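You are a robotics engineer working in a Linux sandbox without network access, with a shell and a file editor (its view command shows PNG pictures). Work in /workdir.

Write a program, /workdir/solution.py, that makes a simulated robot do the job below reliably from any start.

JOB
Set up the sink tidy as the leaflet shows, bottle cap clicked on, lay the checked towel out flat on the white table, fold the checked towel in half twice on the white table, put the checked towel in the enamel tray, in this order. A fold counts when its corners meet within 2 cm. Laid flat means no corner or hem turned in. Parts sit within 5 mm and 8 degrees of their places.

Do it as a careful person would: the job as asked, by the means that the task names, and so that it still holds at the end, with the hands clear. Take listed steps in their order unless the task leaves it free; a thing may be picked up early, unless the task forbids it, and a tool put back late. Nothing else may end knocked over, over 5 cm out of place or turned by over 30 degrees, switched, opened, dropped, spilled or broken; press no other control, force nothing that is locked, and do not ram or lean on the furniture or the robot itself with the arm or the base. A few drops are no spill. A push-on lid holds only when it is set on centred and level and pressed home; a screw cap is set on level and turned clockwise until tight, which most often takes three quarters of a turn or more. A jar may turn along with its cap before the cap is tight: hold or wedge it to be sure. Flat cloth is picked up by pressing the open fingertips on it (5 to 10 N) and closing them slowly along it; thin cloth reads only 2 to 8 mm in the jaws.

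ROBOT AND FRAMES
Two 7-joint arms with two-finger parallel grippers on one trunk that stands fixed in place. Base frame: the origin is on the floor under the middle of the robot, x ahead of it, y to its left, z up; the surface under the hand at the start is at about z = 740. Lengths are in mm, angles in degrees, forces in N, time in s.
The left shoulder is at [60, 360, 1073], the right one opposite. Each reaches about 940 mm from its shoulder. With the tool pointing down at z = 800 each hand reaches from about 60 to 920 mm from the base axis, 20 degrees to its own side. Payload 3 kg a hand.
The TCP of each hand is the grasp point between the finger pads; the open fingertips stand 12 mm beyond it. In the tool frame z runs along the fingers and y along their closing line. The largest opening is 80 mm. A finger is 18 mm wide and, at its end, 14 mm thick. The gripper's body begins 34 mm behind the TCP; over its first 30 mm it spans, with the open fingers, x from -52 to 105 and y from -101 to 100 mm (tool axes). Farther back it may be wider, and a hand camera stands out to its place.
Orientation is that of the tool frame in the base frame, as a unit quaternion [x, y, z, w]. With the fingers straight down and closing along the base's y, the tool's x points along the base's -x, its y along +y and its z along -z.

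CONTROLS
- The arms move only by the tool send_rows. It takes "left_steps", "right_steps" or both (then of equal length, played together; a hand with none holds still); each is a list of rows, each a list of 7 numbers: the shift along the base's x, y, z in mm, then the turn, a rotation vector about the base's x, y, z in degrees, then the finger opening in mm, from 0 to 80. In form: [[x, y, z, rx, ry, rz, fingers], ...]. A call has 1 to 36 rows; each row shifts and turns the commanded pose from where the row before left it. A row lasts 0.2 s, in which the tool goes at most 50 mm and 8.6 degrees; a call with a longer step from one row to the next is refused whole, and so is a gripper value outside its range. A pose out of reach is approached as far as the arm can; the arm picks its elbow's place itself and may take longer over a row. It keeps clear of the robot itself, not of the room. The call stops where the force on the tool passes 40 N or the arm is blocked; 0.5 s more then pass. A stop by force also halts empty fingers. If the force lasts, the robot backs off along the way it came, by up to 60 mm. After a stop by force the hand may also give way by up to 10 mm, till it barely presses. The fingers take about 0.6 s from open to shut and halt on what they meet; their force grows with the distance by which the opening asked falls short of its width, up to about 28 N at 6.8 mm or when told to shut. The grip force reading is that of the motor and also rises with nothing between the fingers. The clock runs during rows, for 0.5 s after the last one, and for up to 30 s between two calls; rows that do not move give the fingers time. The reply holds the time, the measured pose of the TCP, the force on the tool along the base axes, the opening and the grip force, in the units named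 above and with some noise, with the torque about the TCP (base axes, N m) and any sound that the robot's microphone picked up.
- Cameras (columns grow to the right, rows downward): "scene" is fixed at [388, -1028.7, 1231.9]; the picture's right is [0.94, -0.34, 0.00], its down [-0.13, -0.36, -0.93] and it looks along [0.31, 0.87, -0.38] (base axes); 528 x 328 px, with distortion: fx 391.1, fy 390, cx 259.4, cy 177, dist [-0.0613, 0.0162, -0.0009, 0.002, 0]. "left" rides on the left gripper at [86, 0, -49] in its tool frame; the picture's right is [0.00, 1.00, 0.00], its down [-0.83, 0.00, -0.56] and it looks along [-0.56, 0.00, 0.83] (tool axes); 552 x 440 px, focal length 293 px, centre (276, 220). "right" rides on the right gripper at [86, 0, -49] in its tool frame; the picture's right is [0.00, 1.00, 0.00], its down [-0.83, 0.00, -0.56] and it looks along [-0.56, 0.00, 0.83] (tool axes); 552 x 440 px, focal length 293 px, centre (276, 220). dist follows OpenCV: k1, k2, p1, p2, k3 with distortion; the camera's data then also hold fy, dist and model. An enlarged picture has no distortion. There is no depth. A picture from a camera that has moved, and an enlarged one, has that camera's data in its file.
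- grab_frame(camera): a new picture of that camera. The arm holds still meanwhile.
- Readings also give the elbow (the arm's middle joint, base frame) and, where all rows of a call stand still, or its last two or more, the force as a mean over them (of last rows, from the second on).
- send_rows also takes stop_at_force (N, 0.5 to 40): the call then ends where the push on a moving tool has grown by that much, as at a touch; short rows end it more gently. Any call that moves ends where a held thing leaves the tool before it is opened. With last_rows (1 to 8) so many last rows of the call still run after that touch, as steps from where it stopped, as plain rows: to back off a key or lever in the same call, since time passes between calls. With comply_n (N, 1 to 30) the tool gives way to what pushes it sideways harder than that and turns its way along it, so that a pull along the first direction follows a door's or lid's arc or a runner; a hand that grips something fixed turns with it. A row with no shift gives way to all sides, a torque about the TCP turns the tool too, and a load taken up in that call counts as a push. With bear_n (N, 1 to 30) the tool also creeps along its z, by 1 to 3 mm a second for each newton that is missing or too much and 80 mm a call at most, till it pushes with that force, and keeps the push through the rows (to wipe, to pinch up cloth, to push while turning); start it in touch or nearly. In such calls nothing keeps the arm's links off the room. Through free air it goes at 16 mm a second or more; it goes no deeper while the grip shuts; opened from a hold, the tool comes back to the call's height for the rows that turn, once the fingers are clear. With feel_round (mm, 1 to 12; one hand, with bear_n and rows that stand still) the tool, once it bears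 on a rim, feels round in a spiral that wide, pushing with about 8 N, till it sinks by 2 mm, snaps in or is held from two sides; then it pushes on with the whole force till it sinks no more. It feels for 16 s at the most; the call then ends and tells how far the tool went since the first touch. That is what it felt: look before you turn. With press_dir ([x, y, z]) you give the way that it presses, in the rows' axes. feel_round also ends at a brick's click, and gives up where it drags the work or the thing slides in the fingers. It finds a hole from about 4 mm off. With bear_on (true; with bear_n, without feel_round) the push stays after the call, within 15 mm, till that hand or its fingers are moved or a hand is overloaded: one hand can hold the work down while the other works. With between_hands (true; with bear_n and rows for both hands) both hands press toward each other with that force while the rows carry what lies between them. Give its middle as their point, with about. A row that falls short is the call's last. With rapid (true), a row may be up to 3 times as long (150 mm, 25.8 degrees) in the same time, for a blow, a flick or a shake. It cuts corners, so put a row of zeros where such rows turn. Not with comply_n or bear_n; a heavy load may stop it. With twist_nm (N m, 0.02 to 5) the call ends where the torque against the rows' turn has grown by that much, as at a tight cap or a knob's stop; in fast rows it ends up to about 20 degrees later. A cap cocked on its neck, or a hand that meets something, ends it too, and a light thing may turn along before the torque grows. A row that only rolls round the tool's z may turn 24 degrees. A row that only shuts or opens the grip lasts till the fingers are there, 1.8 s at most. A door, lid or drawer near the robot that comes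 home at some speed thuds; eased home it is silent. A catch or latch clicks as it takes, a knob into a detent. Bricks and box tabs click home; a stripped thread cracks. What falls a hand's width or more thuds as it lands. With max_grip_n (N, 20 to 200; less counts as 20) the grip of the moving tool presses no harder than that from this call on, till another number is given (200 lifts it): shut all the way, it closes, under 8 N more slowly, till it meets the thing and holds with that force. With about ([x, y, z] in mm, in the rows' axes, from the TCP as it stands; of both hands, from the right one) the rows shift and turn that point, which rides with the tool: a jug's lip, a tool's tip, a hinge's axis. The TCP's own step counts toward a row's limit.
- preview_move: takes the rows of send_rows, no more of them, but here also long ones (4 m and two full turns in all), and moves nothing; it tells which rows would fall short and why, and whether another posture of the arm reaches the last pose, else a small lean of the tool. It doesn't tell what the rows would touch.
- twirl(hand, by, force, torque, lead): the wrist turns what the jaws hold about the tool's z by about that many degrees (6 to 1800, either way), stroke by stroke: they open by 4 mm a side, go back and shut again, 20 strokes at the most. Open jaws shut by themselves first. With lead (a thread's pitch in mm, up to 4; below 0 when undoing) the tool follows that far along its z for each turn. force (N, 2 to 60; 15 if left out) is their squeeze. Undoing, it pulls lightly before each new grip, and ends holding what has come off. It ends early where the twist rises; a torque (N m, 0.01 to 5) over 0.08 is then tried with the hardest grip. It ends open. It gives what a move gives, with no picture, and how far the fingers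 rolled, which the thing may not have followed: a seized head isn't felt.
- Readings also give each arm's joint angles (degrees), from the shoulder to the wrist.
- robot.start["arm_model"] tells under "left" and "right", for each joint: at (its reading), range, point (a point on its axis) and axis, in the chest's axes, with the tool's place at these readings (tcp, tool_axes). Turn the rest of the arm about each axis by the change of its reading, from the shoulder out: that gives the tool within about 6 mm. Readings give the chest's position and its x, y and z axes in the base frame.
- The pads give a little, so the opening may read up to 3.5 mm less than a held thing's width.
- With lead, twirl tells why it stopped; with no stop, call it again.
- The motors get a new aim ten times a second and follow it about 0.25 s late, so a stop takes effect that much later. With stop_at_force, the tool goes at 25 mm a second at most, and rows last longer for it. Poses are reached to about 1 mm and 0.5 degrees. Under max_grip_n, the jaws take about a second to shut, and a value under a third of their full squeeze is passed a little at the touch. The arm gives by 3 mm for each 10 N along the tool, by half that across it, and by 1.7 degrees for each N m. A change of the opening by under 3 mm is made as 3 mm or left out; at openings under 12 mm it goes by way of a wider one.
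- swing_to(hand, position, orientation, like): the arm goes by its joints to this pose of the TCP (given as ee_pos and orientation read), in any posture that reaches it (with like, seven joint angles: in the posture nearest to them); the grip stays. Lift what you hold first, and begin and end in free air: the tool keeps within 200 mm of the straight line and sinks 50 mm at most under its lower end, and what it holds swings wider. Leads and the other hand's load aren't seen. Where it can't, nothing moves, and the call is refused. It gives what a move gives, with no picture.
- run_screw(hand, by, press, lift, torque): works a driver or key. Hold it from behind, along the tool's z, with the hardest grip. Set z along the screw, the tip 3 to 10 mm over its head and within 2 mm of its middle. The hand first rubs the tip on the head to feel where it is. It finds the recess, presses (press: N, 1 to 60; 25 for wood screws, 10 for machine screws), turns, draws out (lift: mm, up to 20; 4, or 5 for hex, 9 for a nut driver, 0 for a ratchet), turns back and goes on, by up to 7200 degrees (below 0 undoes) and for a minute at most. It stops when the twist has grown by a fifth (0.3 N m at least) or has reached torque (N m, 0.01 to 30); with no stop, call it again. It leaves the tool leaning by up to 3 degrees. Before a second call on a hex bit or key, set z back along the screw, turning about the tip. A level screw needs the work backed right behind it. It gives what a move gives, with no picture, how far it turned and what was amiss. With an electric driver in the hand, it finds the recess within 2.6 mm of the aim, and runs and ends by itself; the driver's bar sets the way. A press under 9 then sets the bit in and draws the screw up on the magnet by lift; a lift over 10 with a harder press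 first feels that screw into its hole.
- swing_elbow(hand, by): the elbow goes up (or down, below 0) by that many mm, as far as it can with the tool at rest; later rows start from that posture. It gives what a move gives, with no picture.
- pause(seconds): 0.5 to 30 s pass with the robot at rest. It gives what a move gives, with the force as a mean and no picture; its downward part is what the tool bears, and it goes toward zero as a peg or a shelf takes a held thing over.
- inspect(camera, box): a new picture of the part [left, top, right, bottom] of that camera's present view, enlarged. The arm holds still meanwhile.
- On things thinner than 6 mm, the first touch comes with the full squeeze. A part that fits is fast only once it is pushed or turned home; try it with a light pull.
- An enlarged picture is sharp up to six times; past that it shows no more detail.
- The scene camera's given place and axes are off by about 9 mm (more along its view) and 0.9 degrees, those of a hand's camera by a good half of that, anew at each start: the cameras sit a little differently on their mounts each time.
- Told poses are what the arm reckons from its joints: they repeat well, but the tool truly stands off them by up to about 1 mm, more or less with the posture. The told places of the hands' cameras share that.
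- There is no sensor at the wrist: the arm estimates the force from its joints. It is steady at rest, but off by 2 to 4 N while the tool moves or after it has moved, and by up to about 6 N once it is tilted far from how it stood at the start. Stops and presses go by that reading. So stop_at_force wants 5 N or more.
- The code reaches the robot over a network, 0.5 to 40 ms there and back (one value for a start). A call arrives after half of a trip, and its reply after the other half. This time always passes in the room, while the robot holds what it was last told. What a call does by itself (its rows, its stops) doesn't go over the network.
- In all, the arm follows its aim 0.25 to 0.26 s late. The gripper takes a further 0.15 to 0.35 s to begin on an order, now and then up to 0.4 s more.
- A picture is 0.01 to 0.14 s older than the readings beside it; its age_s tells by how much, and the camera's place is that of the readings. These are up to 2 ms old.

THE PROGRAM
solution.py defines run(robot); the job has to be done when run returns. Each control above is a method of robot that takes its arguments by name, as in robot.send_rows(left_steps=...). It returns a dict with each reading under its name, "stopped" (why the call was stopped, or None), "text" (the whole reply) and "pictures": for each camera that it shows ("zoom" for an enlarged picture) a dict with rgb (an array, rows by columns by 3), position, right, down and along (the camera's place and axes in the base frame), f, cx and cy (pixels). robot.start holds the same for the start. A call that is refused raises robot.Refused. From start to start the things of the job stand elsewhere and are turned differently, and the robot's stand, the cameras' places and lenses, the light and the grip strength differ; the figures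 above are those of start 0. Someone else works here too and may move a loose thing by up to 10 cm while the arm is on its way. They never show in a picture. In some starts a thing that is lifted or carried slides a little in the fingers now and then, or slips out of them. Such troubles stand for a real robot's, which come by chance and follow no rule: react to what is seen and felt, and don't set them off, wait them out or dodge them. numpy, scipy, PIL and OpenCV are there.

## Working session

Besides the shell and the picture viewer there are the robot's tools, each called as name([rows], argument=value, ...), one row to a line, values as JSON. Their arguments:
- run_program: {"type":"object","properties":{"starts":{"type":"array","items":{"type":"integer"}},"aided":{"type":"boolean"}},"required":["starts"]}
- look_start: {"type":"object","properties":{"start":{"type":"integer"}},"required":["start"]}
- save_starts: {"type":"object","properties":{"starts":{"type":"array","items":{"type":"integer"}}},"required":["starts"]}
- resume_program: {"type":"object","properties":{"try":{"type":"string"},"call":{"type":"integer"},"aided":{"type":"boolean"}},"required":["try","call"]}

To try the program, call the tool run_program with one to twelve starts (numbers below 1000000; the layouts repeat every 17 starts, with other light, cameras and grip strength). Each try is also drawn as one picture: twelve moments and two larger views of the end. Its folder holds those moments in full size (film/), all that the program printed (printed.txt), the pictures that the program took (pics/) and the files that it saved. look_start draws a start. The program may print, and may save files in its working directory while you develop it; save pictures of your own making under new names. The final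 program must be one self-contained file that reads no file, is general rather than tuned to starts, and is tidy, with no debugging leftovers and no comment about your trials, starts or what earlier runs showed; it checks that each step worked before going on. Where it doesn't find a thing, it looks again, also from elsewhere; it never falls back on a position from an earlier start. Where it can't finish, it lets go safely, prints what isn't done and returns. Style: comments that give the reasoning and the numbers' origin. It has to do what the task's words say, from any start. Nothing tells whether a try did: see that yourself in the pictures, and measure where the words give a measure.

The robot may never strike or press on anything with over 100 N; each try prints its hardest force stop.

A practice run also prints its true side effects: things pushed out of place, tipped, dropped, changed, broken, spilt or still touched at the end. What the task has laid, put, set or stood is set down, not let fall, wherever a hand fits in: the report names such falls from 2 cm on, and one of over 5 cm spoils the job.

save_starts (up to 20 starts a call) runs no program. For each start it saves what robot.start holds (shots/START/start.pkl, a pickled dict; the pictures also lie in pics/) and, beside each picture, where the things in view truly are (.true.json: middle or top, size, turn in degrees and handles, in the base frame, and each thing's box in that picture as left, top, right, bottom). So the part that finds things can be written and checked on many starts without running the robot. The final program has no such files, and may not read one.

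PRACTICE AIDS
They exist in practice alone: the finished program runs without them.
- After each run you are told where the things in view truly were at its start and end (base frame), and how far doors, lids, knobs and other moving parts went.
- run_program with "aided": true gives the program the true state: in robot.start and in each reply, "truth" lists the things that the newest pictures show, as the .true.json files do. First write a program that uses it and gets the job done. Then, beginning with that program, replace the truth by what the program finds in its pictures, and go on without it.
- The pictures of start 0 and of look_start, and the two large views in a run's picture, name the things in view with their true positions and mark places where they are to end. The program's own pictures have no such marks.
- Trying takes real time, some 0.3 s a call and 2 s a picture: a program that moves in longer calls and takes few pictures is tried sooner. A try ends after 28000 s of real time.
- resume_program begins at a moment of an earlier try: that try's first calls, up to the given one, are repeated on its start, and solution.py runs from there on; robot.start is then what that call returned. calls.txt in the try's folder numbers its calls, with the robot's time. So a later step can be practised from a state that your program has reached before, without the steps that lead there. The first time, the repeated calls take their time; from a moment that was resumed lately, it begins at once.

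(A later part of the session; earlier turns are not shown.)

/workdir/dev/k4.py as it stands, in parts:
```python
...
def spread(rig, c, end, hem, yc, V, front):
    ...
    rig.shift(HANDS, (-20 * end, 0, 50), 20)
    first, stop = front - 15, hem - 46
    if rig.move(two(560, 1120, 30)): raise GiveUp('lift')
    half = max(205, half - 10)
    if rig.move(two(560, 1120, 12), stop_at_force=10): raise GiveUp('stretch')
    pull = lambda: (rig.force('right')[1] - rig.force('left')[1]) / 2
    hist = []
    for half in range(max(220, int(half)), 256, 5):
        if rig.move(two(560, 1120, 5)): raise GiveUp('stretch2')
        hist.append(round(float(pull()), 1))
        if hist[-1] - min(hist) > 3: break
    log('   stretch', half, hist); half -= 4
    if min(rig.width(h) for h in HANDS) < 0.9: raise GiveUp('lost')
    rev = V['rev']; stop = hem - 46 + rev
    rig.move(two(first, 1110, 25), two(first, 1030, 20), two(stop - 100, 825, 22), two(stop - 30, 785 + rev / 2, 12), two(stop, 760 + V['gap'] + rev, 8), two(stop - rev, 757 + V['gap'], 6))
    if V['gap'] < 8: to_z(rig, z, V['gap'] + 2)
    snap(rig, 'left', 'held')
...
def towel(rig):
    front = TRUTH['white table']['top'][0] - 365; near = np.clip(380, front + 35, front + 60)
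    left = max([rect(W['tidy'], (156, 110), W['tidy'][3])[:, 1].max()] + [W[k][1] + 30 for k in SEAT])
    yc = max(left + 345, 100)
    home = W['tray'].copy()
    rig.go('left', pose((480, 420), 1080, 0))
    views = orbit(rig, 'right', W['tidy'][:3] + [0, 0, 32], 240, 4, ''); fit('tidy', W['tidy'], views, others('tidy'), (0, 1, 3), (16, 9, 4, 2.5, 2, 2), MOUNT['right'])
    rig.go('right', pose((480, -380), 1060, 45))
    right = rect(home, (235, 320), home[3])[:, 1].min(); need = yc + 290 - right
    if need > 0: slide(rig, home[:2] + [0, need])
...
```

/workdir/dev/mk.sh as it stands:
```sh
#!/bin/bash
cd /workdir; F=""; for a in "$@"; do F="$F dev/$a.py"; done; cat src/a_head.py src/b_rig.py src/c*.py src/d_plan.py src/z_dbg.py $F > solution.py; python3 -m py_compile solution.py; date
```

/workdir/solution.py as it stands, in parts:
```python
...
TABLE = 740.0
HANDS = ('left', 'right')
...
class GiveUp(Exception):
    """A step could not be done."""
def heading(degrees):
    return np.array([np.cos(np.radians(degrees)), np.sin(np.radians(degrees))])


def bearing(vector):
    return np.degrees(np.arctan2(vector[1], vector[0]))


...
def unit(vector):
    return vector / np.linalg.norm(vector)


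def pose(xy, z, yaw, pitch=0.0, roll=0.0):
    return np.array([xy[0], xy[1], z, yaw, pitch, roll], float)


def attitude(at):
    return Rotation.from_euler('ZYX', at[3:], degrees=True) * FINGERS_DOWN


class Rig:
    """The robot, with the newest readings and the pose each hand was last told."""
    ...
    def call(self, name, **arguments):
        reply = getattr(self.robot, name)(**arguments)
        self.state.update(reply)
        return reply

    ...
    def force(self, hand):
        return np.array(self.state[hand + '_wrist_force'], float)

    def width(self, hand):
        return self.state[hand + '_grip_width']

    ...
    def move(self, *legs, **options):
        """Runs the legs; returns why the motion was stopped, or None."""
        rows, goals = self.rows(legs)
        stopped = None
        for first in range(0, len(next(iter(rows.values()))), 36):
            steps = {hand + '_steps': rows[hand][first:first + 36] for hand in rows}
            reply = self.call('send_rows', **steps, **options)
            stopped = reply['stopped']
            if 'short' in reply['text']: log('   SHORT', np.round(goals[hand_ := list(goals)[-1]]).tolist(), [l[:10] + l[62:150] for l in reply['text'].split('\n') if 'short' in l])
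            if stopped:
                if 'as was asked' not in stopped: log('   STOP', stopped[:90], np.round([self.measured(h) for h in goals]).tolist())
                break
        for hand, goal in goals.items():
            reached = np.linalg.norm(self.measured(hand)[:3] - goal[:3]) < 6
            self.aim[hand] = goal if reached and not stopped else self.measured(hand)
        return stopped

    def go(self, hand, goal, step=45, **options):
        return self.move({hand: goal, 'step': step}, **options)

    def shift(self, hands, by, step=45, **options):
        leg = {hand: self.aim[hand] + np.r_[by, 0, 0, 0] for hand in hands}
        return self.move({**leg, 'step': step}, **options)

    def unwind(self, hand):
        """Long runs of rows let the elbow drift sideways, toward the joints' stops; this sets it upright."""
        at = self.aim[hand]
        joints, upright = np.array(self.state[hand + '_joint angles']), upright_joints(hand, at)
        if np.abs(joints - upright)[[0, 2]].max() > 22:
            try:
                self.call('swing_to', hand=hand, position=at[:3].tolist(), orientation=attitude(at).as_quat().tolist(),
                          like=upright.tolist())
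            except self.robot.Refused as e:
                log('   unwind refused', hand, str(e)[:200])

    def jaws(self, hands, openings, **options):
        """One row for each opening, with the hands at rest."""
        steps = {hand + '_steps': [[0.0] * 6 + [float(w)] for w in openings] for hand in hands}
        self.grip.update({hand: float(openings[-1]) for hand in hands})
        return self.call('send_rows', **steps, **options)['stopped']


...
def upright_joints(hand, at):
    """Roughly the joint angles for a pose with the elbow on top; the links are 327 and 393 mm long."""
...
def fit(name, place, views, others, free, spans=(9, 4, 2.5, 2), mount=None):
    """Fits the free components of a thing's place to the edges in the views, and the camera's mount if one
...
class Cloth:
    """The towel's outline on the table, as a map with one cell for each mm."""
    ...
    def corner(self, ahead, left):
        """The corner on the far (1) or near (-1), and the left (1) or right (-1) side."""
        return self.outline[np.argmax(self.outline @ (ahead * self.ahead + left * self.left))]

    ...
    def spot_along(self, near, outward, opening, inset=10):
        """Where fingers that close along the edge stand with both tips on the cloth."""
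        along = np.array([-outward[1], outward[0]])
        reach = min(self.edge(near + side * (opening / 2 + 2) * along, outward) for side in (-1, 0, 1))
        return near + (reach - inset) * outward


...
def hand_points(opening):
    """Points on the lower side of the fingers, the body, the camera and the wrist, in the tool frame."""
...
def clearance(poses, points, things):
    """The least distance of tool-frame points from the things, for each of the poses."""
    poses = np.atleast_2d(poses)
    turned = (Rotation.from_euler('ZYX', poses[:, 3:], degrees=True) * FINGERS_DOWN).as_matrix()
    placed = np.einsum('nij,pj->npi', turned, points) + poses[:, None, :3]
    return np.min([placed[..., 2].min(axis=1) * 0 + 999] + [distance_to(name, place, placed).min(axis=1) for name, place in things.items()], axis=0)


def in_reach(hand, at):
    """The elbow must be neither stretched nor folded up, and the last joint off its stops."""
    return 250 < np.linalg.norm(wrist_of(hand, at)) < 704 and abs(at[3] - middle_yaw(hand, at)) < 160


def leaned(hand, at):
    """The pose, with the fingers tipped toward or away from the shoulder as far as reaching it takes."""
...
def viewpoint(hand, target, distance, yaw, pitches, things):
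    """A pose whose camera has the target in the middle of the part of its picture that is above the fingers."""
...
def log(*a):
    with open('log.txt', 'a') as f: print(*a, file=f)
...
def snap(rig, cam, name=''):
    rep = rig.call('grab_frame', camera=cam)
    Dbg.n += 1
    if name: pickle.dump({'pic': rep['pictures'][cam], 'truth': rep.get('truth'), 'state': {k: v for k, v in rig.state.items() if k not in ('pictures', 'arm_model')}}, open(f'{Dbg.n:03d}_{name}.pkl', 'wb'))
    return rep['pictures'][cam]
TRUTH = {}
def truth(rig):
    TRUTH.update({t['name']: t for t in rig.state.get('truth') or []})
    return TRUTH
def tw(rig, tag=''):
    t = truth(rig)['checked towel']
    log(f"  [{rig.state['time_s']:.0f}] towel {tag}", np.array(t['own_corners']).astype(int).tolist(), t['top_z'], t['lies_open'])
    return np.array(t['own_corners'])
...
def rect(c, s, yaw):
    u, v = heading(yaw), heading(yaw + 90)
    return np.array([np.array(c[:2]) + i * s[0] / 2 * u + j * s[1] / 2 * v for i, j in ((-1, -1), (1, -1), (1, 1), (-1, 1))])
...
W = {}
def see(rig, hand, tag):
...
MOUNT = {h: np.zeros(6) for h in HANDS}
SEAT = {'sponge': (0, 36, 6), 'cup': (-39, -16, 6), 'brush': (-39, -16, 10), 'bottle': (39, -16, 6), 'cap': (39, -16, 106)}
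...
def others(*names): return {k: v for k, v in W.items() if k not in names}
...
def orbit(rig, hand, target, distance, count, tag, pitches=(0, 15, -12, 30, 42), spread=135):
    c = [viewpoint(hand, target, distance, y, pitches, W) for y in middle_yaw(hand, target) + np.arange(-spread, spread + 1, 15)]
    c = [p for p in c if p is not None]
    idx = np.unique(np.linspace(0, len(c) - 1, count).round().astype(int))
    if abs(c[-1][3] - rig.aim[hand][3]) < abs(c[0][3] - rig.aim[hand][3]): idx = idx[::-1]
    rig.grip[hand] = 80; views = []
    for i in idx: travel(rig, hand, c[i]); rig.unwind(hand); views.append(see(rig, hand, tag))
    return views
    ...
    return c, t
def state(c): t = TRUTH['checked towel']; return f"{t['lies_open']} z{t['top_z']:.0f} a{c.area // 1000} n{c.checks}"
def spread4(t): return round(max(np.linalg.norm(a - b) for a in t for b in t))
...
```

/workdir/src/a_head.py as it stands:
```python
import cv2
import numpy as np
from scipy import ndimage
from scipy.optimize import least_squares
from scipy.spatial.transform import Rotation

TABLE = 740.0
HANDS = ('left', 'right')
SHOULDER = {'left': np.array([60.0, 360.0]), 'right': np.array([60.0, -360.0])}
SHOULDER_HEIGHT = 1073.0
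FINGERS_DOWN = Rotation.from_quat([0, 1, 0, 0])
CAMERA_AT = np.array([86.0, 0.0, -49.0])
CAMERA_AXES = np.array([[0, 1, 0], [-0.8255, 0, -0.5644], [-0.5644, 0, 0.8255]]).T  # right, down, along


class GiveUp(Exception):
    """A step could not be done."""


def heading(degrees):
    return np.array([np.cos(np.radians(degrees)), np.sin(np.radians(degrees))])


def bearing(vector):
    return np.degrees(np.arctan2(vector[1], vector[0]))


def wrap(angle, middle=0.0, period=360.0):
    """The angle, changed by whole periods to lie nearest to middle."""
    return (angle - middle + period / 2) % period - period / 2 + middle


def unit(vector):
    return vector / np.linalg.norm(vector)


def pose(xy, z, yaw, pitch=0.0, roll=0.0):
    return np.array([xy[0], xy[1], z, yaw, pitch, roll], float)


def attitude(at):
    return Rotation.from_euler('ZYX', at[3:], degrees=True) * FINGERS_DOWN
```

View /workdir/tmp/a.png

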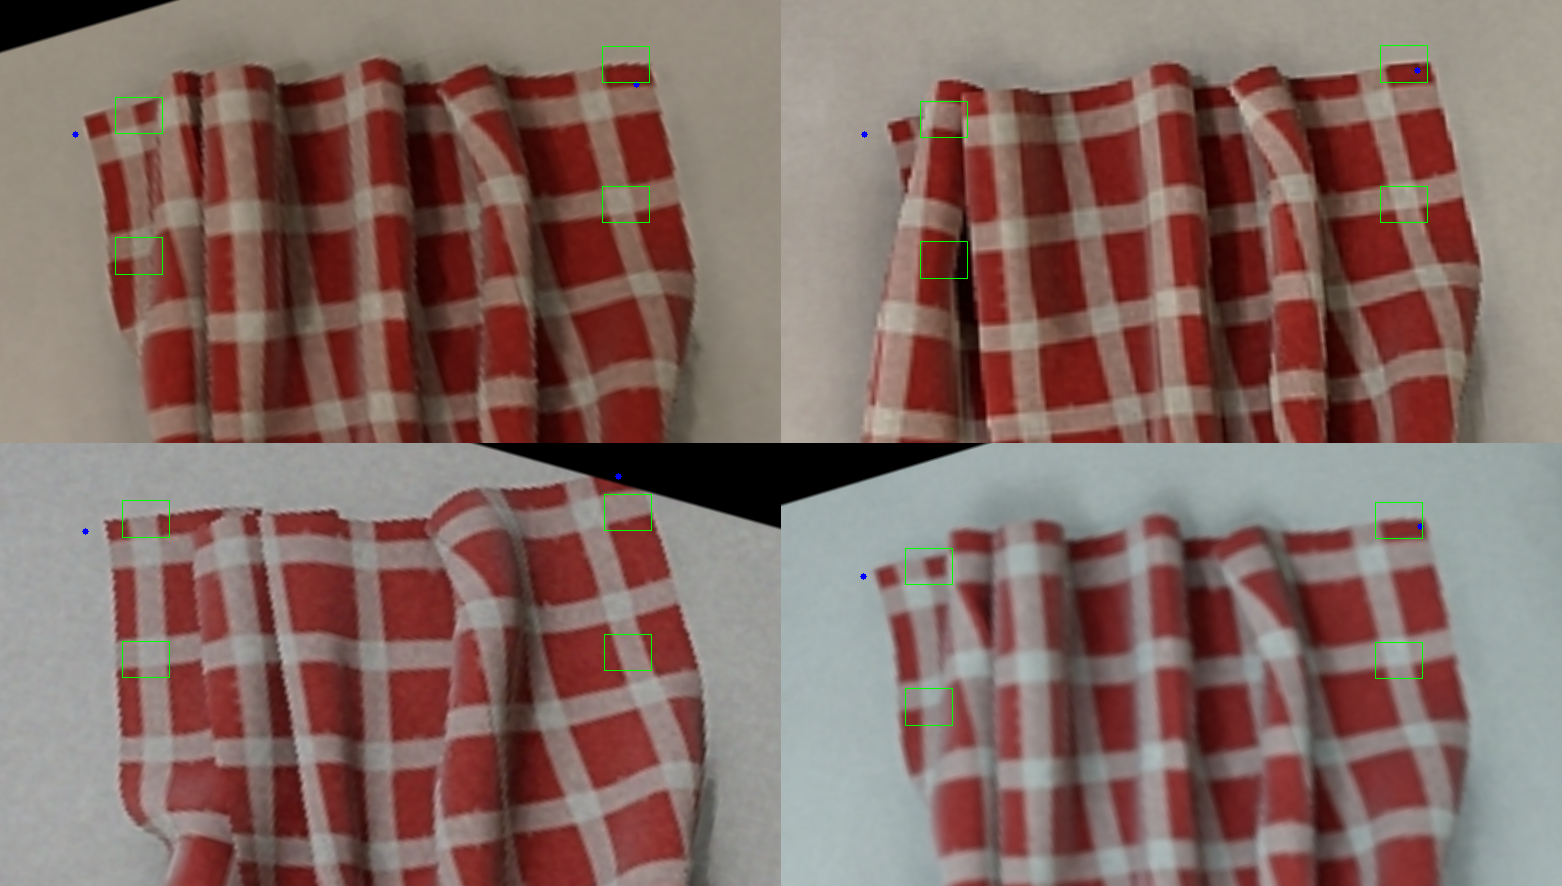

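```bash
cd /workdir; cat > dev/m0.py <<'E'
SIDES = (('left', 1), ('right', -1))
def at_height(at, z): return np.r_[at[:2], z, at[3:]]
def bear(rig, spots, force, layers=1):
    hands = list(spots); at = lambda z: {h: at_height(spots[h], z) for h in hands}
    rig.move(at(815), {**at(790), 'step': 13})
    zero = {h: rig.force(h)[2] for h in hands}
    rig.move({**at(753 + 1.5 * layers), 'step': 12})
    done = set(); hist = []
    for k in range(10):
        lack = {h: force - (rig.force(h)[2] - zero[h]) for h in hands}; hist.append([round(float(force - v), 1) for h, v in lack.items()])
        done |= {h for h in hands if lack[h] < 0.2 * force}
        if len(done) == len(hands): break
        rig.move({h: rig.aim[h] - np.r_[0, 0, np.clip(lack[h] / 3.8, 0.7, 2.5), 0, 0, 0] for h in hands if h not in done})
    log('   bear', len(hist), hist[-2:], [round(float(rig.aim[h][2]), 1) for h in hands])
    return {h: rig.aim[h][2] for h in hands}
PARK = {'left': pose((440, 620), 1020, -45), 'right': pose((480, -380), 1060, 45)}
def approach(rig, spots, opening, z=930):
    rig.grip.update({h: opening for h in spots})
    goals = {h: leaned(h, at_height(spots[h], z)) if h in spots else PARK[h] for h in HANDS}
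    up = {h: at_height(rig.aim[h], max(rig.aim[h][2], z)) for h in HANDS}
    if rig.aim['right'][2] > 1070 and 'right' in spots: rig.move({'right': (goals['right'] + rig.aim['right']) / 2}, goals)
    else: rig.move(up, goals)
    for h in spots: rig.unwind(h)
def take(rig, spots, opening, force, tag, layers=1, inward=None):
    approach(rig, spots, opening); hands = list(spots)
    for k in range(3):
        z = bear(rig, spots, force, layers)
        rig.jaws(hands, [0], max_grip_n=20)
        rig.move({**{h: rig.aim[h] + [0, 0, 20, 0, 0, 0] for h in hands}, 'step': 10}, max_grip_n=200)
        log('   held', tag, [rig.width(h) for h in hands])
        miss = [h for h in hands if rig.width(h) <= 0.9]
        if not miss: return z
        print('miss', tag, end='; ')
        rig.shift(hands, (0, 0, -16), 9); rig.jaws(hands, [opening])
        for h in miss: spots[h][:2] += 7 * unit(inward - spots[h][:2])
        rig.shift(hands, (0, 0, 60))
    raise GiveUp('miss ' + tag)
def moved(rig, hands, by, step=45): return {**{h: rig.aim[h] + np.r_[by, 0, 0, 0] for h in hands}, 'step': step}
def up(rig, hands, first=(0, 0, 0)): rig.move(*[moved(rig, hands, first, 8)] * any(first), moved(rig, hands, np.add(first, (0, 0, 30)), 15), moved(rig, hands, np.add(first, (0, 0, 170))))
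def overview(rig, xy, name, height=2, distance=470):
    rig.grip.update(left=80, right=80); xy = np.array([max(xy[0], 490), xy[1]])
    goal = viewpoint('right', np.r_[xy, TABLE], distance, 180, (22, 14, 30, 6, -4), {})
    rig.move({'left': (PARK['left'] + rig.aim['left']) / 2, 'right': (goal + 3 * rig.aim['right']) / 4}, {'left': PARK['left'], 'right': goal})
    if np.abs(rig.aim['right'] - goal).max() > 5:
        try: rig.call('swing_to', hand='right', position=goal[:3].tolist(), orientation=attitude(goal).as_quat().tolist(), like=upright_joints('right', goal).tolist()); rig.aim['right'] = goal
        except rig.robot.Refused: log('   overview refused')
    for h in HANDS: rig.unwind(h)
    c = Cloth(see(rig, 'right', name), height); t = tw(rig, name)
    log('   cloth', c.area, c.checks, c.whole, c.size.round(), round(c.turn), [c.corner(*s).tolist() for s in ((-1, -1), (1, -1), (1, 1), (-1, 1))])
    return c, t
def state(c=None): t = TRUTH['checked towel']; return f"{t['lies_open']} z{t['top_z']:.0f}" + (f" a{c.area // 1000}" if c else '')
def spread4(t): return round(max(np.linalg.norm(a - b) for a in t for b in t))
def slide(rig, to):
    t = W['tray']; h = 'left'; rig.grip[h] = 24; grip = lambda t, z: pose(t[:2] + 116 * heading(t[3]), z, t[3] + 90)
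    approach(rig, {h: grip(t, 900)}, 24, 900)
    rig.move({h: grip(t, 800)}, {h: grip(t, 766), 'step': 17})
    rig.jaws([h], [0]); rig.go(h, grip(to, 766), 22)
    rig.jaws([h], [24]); rig.shift([h], (0, 0, 160)); see(rig, h, ''); log('   tray', W['tray'], to)
def pair(xy, z, half, turn, step, roll=0, pitch=0):
    d = half * heading(turn)
    return {'left': leaned('left', pose(xy + d, z, turn - 180, pitch, -roll)), 'right': leaned('right', pose(xy - d, z, turn, pitch, roll)), 'step': step}
def rel(t, b): return ((t - t.mean(0))[:, :2] @ np.c_[heading(b), heading(b + 90)]).round().astype(int).tolist()
def sides(t): return [round(np.linalg.norm(t[i] - t[i - 1])) for i in range(4)]
def flat(t): T = TRUTH['checked towel']; return np.abs(np.array(sides(t)) - [511, 353, 513, 352]).max() < 8 and T['top_z'] < 752
def corners(rig, tag, hand='right'): snap(rig, hand, tag); snap(rig, 'scene'); truth(rig); return tw(rig, tag)
TIDYX = [501, 646, 609, 547, 568, 578, 513, 502, 617, 607, 581, 556, 569, 422, 651, 461, 671]
def begin(robot):
    rig = Rig(robot); truth(rig)
    rig.move({'left': pose((560, 360), 1120, 0, 20), 'right': pose((520, -340), 1120, 0, 20)})
    see(rig, 'right', ''); see(rig, 'left', '')
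    rig.move({'left': pose((660, 260), 1100, 0, 12), 'right': pose((680, -340), 1100, 0, 12)})
    see(rig, 'right', ''); see(rig, 'left', '')
    return rig, TIDYX.index(int(W['tidy'][0]))
def corner_spots(c, inward=0):
    if inward: return {h: pose(p + (c.edge(p, c.ahead) - 26) * c.ahead, 750, c.turn - side * 90) for h, side in SIDES for p in [c.corner(1, side) - inward * side * c.left]}
    return {h: pose(c.spot_along(c.corner(1, side) - 26 * c.ahead, side * c.left, 40), 750, c.turn - side * 90) for h, side in SIDES}
def corner_goals(c, left):
    l, r = c.corner(1, 1), c.corner(1, -1); y = max(r[1], left + 135); x = (l[0] + r[0]) / 2
    return {'left': np.array([x, max(l[1] + 70, y + 310)]), 'right': np.array([x, y])}
def draw_near(rig, c, left):
    G = corner_goals(c, left)
    need = next(d for d in range(0, 300, 5) if all(in_reach(h, pose(G[h] - [d + 14, 0], 750, -side * 90)) for h, side in SIDES))
    if need <= 12: return False
    p = (c.corner(-1, 1) + c.corner(-1, -1)) / 2 + 60 * c.ahead; h = 'right'
    approach(rig, {h: pose(p, 760, c.turn)}, 70)
    rig.move({h: pose(p, 810, c.turn)}, {h: pose(p, 760, c.turn), 'step': 15}); rig.jaws([h], [0], max_grip_n=20)
    rig.move({h: pose(p - [need + 5, 0], 766, c.turn), 'step': 15}); print('near', need, end=' '); rig.jaws([h], [60], max_grip_n=200); up(rig, [h])
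    return True
def press_pose(h, xy, yaw):
    P = [leaned(h, pose(xy, 752, yaw + d)) for d in range(-180, 181, 15)]; P = np.array([p for p in P if in_reach(h, p)])
    return P[np.argmax(np.minimum(clearance(P, hand_points(0), others()), 15) - np.abs(P[:, 3] - yaw) / 40 - np.abs(P[:, 4:]).sum(1) / 5)]
def draw_out(rig, c, left):
    goals = corner_goals(c, left)
    G = {h: press_pose(h, c.corner(1, side) - 12 * c.ahead - (6 if side > 0 else 14) * side * c.left, c.turn - side * 90) for h, side in SIDES}
    approach(rig, G, 0); bear(rig, G, 5)
    rig.move({**{h: rig.aim[h] + np.r_[goals[h] - c.corner(1, side), 0, 0, 0, 0] for h, side in SIDES}, 'step': 14}); up(rig, HANDS)
def spread(rig, c, near, yc, front, inward=0):
    G = corner_spots(c, inward)
    z = take(rig, G, 40, 7, 'corner', 1, c.middle)
    half = max(170, np.linalg.norm(G['left'][:2] - G['right'][:2]) / 2 - 10)
    two = lambda x, z, step: pair(np.array([x, yc]), z, half, 90, step)
    first, stop = front - 15, near + 328
    if rig.move(moved(rig, HANDS, (-20, 0, 50), 20), two(560, 1120, 30)): raise GiveUp('lift')
    half = max(215 - inward, half - 10)
    if rig.move(two(560, 1120, 12), stop_at_force=10): raise GiveUp('stretch')
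    pull = lambda: (rig.force('right')[1] - rig.force('left')[1]) / 2
    hist = [round(float(pull()), 1)]
    for half in range(int(half) + 6, 256, 6):
        if rig.move(two(560, 1120, 6)): raise GiveUp('stretch2')
        hist.append(round(float(pull()), 1))
        if hist[-1] - min(hist) > 3: break
    log('   stretch', half, hist); half -= 5
    if min(rig.width(h) for h in HANDS) < 0.9: raise GiveUp('lost')
    rig.move(two(first, 1110, 28), two(first, 1030, 20), two(stop - 100, 825, 22), two(stop - 30, 785, 14), two(stop, 769, 10))
    rig.jaws(HANDS, [70], max_grip_n=20); up(rig, HANDS)
def drag(rig, x, yc, way, half=190):
    G = {h: pose((x, yc + side * half), 750, -side * 90) for h, side in SIDES}
    approach(rig, G, 0, 860); bear(rig, G, 4.5)
    rig.move({**{h: rig.aim[h] + np.r_[way, side * 5, 0, 0, 0, 0] for h, side in SIDES}, 'step': 14}); up(rig, HANDS)
def lay_flat(rig, front, left, yc):
    c, t = overview(rig, np.array(TRUTH['checked towel']['corners']).mean(0)[:2] + [30, 0], 'pleated')
    if draw_near(rig, c, left): c, t = overview(rig, c.middle - [30, 0], 'pleated')
    draw_out(rig, c, left); c, t = overview(rig, c.middle + [30, 60], 'drawn')
    laid, near = max(front + 45, 440), max(front + 25, 380)
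    for k in range(2):
        spread(rig, c, laid, yc, front, 70 * k)
        drag(rig, laid + 90, yc, -112); back = near - laid + 112
        x = next(x for x in range(int(near + 314), 0, -5) if all(in_reach(h, pose((x + 8, yc + side * 175), 750, -side * 90)) for h, side in SIDES))
        drag(rig, x - back, yc, back, 170)
        c, t = overview(rig, (near + 177, yc), 'flat'); print('flat', state(c), sides(t), (t.mean(0)[:2] - (near + 177, yc)).round(), end='; ')
        if flat(t): return c, t
    raise GiveUp('not flat')
E
cat > dev/m1.py <<'E'
def fold1(rig, c, t, front, hem, y, V):
    t = t[:, :2]; f, n = (t[1] + t[2]) / 2, (t[0] + t[3]) / 2; u = unit(f - n); w = np.array([-u[1], u[0]])
    f, n = f + V['f1'][0] * w - 8 * u, n + V['f1'][1] * w + 13 * u
    a, half, m = bearing(f - n), np.linalg.norm(f - n) / 2, (f + n) / 2
    G = pair(m, 752, half, a, 0); del G['step']
    z = take(rig, G, V['w1'], 9, 'middle1', 1, m); top = np.array([front - 30, y])
    rig.move(pair(m, 830, half, a, 18), pair(m, 1020, half, a, 24), *[pair(m + s * s * (top - m), 1020, half, a + s * (90 - a), 30) for s in np.linspace(0, 1, 13)[1:]])
    for h in HANDS: rig.unwind(h)
    t = corners(rig, 'hang1'); print('hang1', t[:, 2] - t[:, 2].min(), end=' ')
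    at = lambda x, z, step: pair(np.array([x, y]), z, half, 90, step)
    rig.move(at(front - 30, 945, 16), at(front + 90, 900, 16), at(hem + 200, 790, 16), at(hem + 243, 764, 9))
    rig.jaws(HANDS, [24]); up(rig, HANDS, (18, 0, 4))
def fold2(rig, t, y, V):
    t = t[:, :2]; r, l = (t[0] + t[3]) / 2, (t[1] + t[2]) / 2; v = unit(l - r); u = np.array([v[1], -v[0]]); p = (l + r) / 2
    n, f = p + V['inset'] * u + V['f2'][1] * v, p + 240 * u + V['f2'][0] * v
    a, half, m = bearing(f - n), np.linalg.norm(f - n) / 2, (f + n) / 2
    duo = lambda xy, z, turn, step, pitch=0: pair(xy, z, half, turn, step, 0, pitch)
    G = duo(m, 752, a, 0, V['pitch']); del G['step']
    z = take(rig, G, V['w2'], 15, 'middle2', 2, m); snap(rig, 'right', 'pinch2'); print('w', rig.width('left'), rig.width('right'), end=' ')
    at = lambda s, z, step: duo(np.array([m[0], y + s]), z, 0, step, V['pitch'])
    rig.move(duo(m, 830, a, 15, V['pitch']), duo(m, 950, a, 20, V['pitch']), at(-280, 950, 22))
    t = corners(rig, 'hang2'); print('hang2', np.array(rel(t, 0))[:, 0], t[:, 2] - t[:, 2].min(), end=' ')
    rig.move(at(-130, 800, 14), at(-30, 770, 12))
    rig.jaws(HANDS, [28]); up(rig, HANDS, (0, 32, 4))
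def load(rig, c, t, V):
    u, w = c.ahead, c.left; p = c.middle + 88 * w; tray = W['tray']; inner, wide, drift, force = V['regrip']
    offs = {'left': 0} if V['hands'] == 1 else {'left': 108, 'right': -108}; hands = list(offs)
    G = {h: pose(q + (c.edge(q, w) - inner + wide / 2) * w, 752, c.turn - 180 * (o > 0), 0, 2.5 if o > 0 else -2.5) for h, o in offs.items() for q in [p + o * u]}
    edge = np.mean([c.edge(p + o * u, w) for o in offs.values()]); length = edge + c.edge(c.middle - 88 * w, -w) + 176
    approach(rig, G, wide); bear(rig, G, force, 4)
    n = int(wide // 6); steps = [[*map(float, drift * wide / 2 / n * w), 0, 0, 0, 0, wide * (1 - k / n)] for k in range(1, n + 1)] + [[0.0] * 7] * 3
    rig.call('send_rows', **{h + '_steps': steps for h in hands}, max_grip_n=200)
    for h in hands: rig.aim[h][:2] += drift * wide / 2 * w; rig.grip[h] = 0
    t = corners(rig, 'regrip', hands[-1]); print('regrip', V['hands'], V['regrip'], [rig.width(h) for h in hands], spread4(t), end=' ')
    way = heading(tray[3] + 180); start = np.mean([rig.aim[h][:2] for h in hands], 0); end = tray[:2] + (88 - inner) * way; b = tray[3] + 90
    at = lambda xy, z, step: {**{h: leaned(h, pose(xy + o * heading(b), z, b - 180 * (o > 0))) for h, o in offs.items()}, 'step': step}
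    rig.move(at(start + 15 * way, V['high'], 12), at(end - 40 * way, V['high'], 14), at(end + 6 * way, 785, 9))
    t = corners(rig, 'carried', hands[-1]); print('carried', spread4(t), end=' ')
    rig.jaws(hands, [30]); up(rig, hands, (*(30 * way), 4))
def towel(rig):
    front = TRUTH['white table']['top'][0] - 365
    left = max([rect(W['tidy'], (156, 110), W['tidy'][3])[:, 1].max()] + [W[k][1] + 30 for k in SEAT])
    yc = max(left + 365, 100); home = W['tray'].copy()
    rig.go('left', pose((480, 420), 1080, 0))
    views = orbit(rig, 'right', W['tidy'][:3] + [0, 0, 32], 240, 3, '', spread=110); fit('tidy', W['tidy'], views, others('tidy'), (0, 1, 3), (16, 9, 4, 2.5, 2, 2), MOUNT['right'])
    right = rect(home, (235, 320), home[3])[:, 1].min(); need = yc + 290 - right
    if need > 0: slide(rig, home + [0, need, 0, 0, 0, 0])
    c, t = lay_flat(rig, front, left, yc)
    hem = max(front + 45, 400); y1 = max(left + 230, 90)
    fold1(rig, c, t, front, hem, y1, V); rig.shift(HANDS, (-100, 0, 100))
    t = corners(rig, 'fold1'); print('\nFOLD1', V['f1'], V['w1'], (t[3] - t[0])[:2].astype(int), (t[2] - t[1])[:2].astype(int), state())
    y = max(left + 310, 80)
    fold2(rig, t, y, V)
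    c, t = overview(rig, np.array([hem + 128, y - 88]), 'fold2', 6, 380); print('FOLD2', V['inset'], V['w2'], V['pitch'], spread4(t), rel(t, 0), state(c))
    if spread4(t) > 70: return
    slide(rig, np.r_[c.middle + (c.edge(c.middle + 88 * c.left, c.left) + 88 + 45 + 116) * c.left, TABLE, c.turn - 90, 0, 0])
    load(rig, c, t, V); h = 'left'; t = W['tray']
    rig.move({'right': PARK['right'], h: viewpoint(h, t[:3], 340, 0, (20, 12, 4), {})}); c = Cloth(see(rig, h, 'loaded'), 8); b = t[3] + 90; t = tw(rig, 'loaded'); print('LOADED', spread4(t), rel(t, b), state(c))
ORDER = [1, 4, 7, 12, 13, 15, 0, 9, 6, 3, 10, 8]
V = dict(f2=(0, 0), w1=50)
def run(robot):
    try:
        rig, s = begin(robot); k = ORDER.index(s)
        V['f1'] = ((-3.3, 3.3), (-5.5, 5.5))[k % 2]; V['w2'] = (60, 80)[k // 2 % 2]; V['inset'], V['pitch'] = ((20, 0), (20, -6), (45, -8))[k // 4]
        V['hands'] = (1, 2)[k % 3 == 0]; V['regrip'] = ((55, 76, -1, 9), (55, 76, 0, 10))[(k + k // 2) % 2]; V['high'] = 815 if V['hands'] == 2 else 835
        towel(rig)
    except GiveUp as e: print('GAVE UP', e)
E
dev/mk.sh h0 m0 m1; python3 -m pyflakes solution.py 2>/dev/null | head
```

```text
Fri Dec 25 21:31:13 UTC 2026
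```

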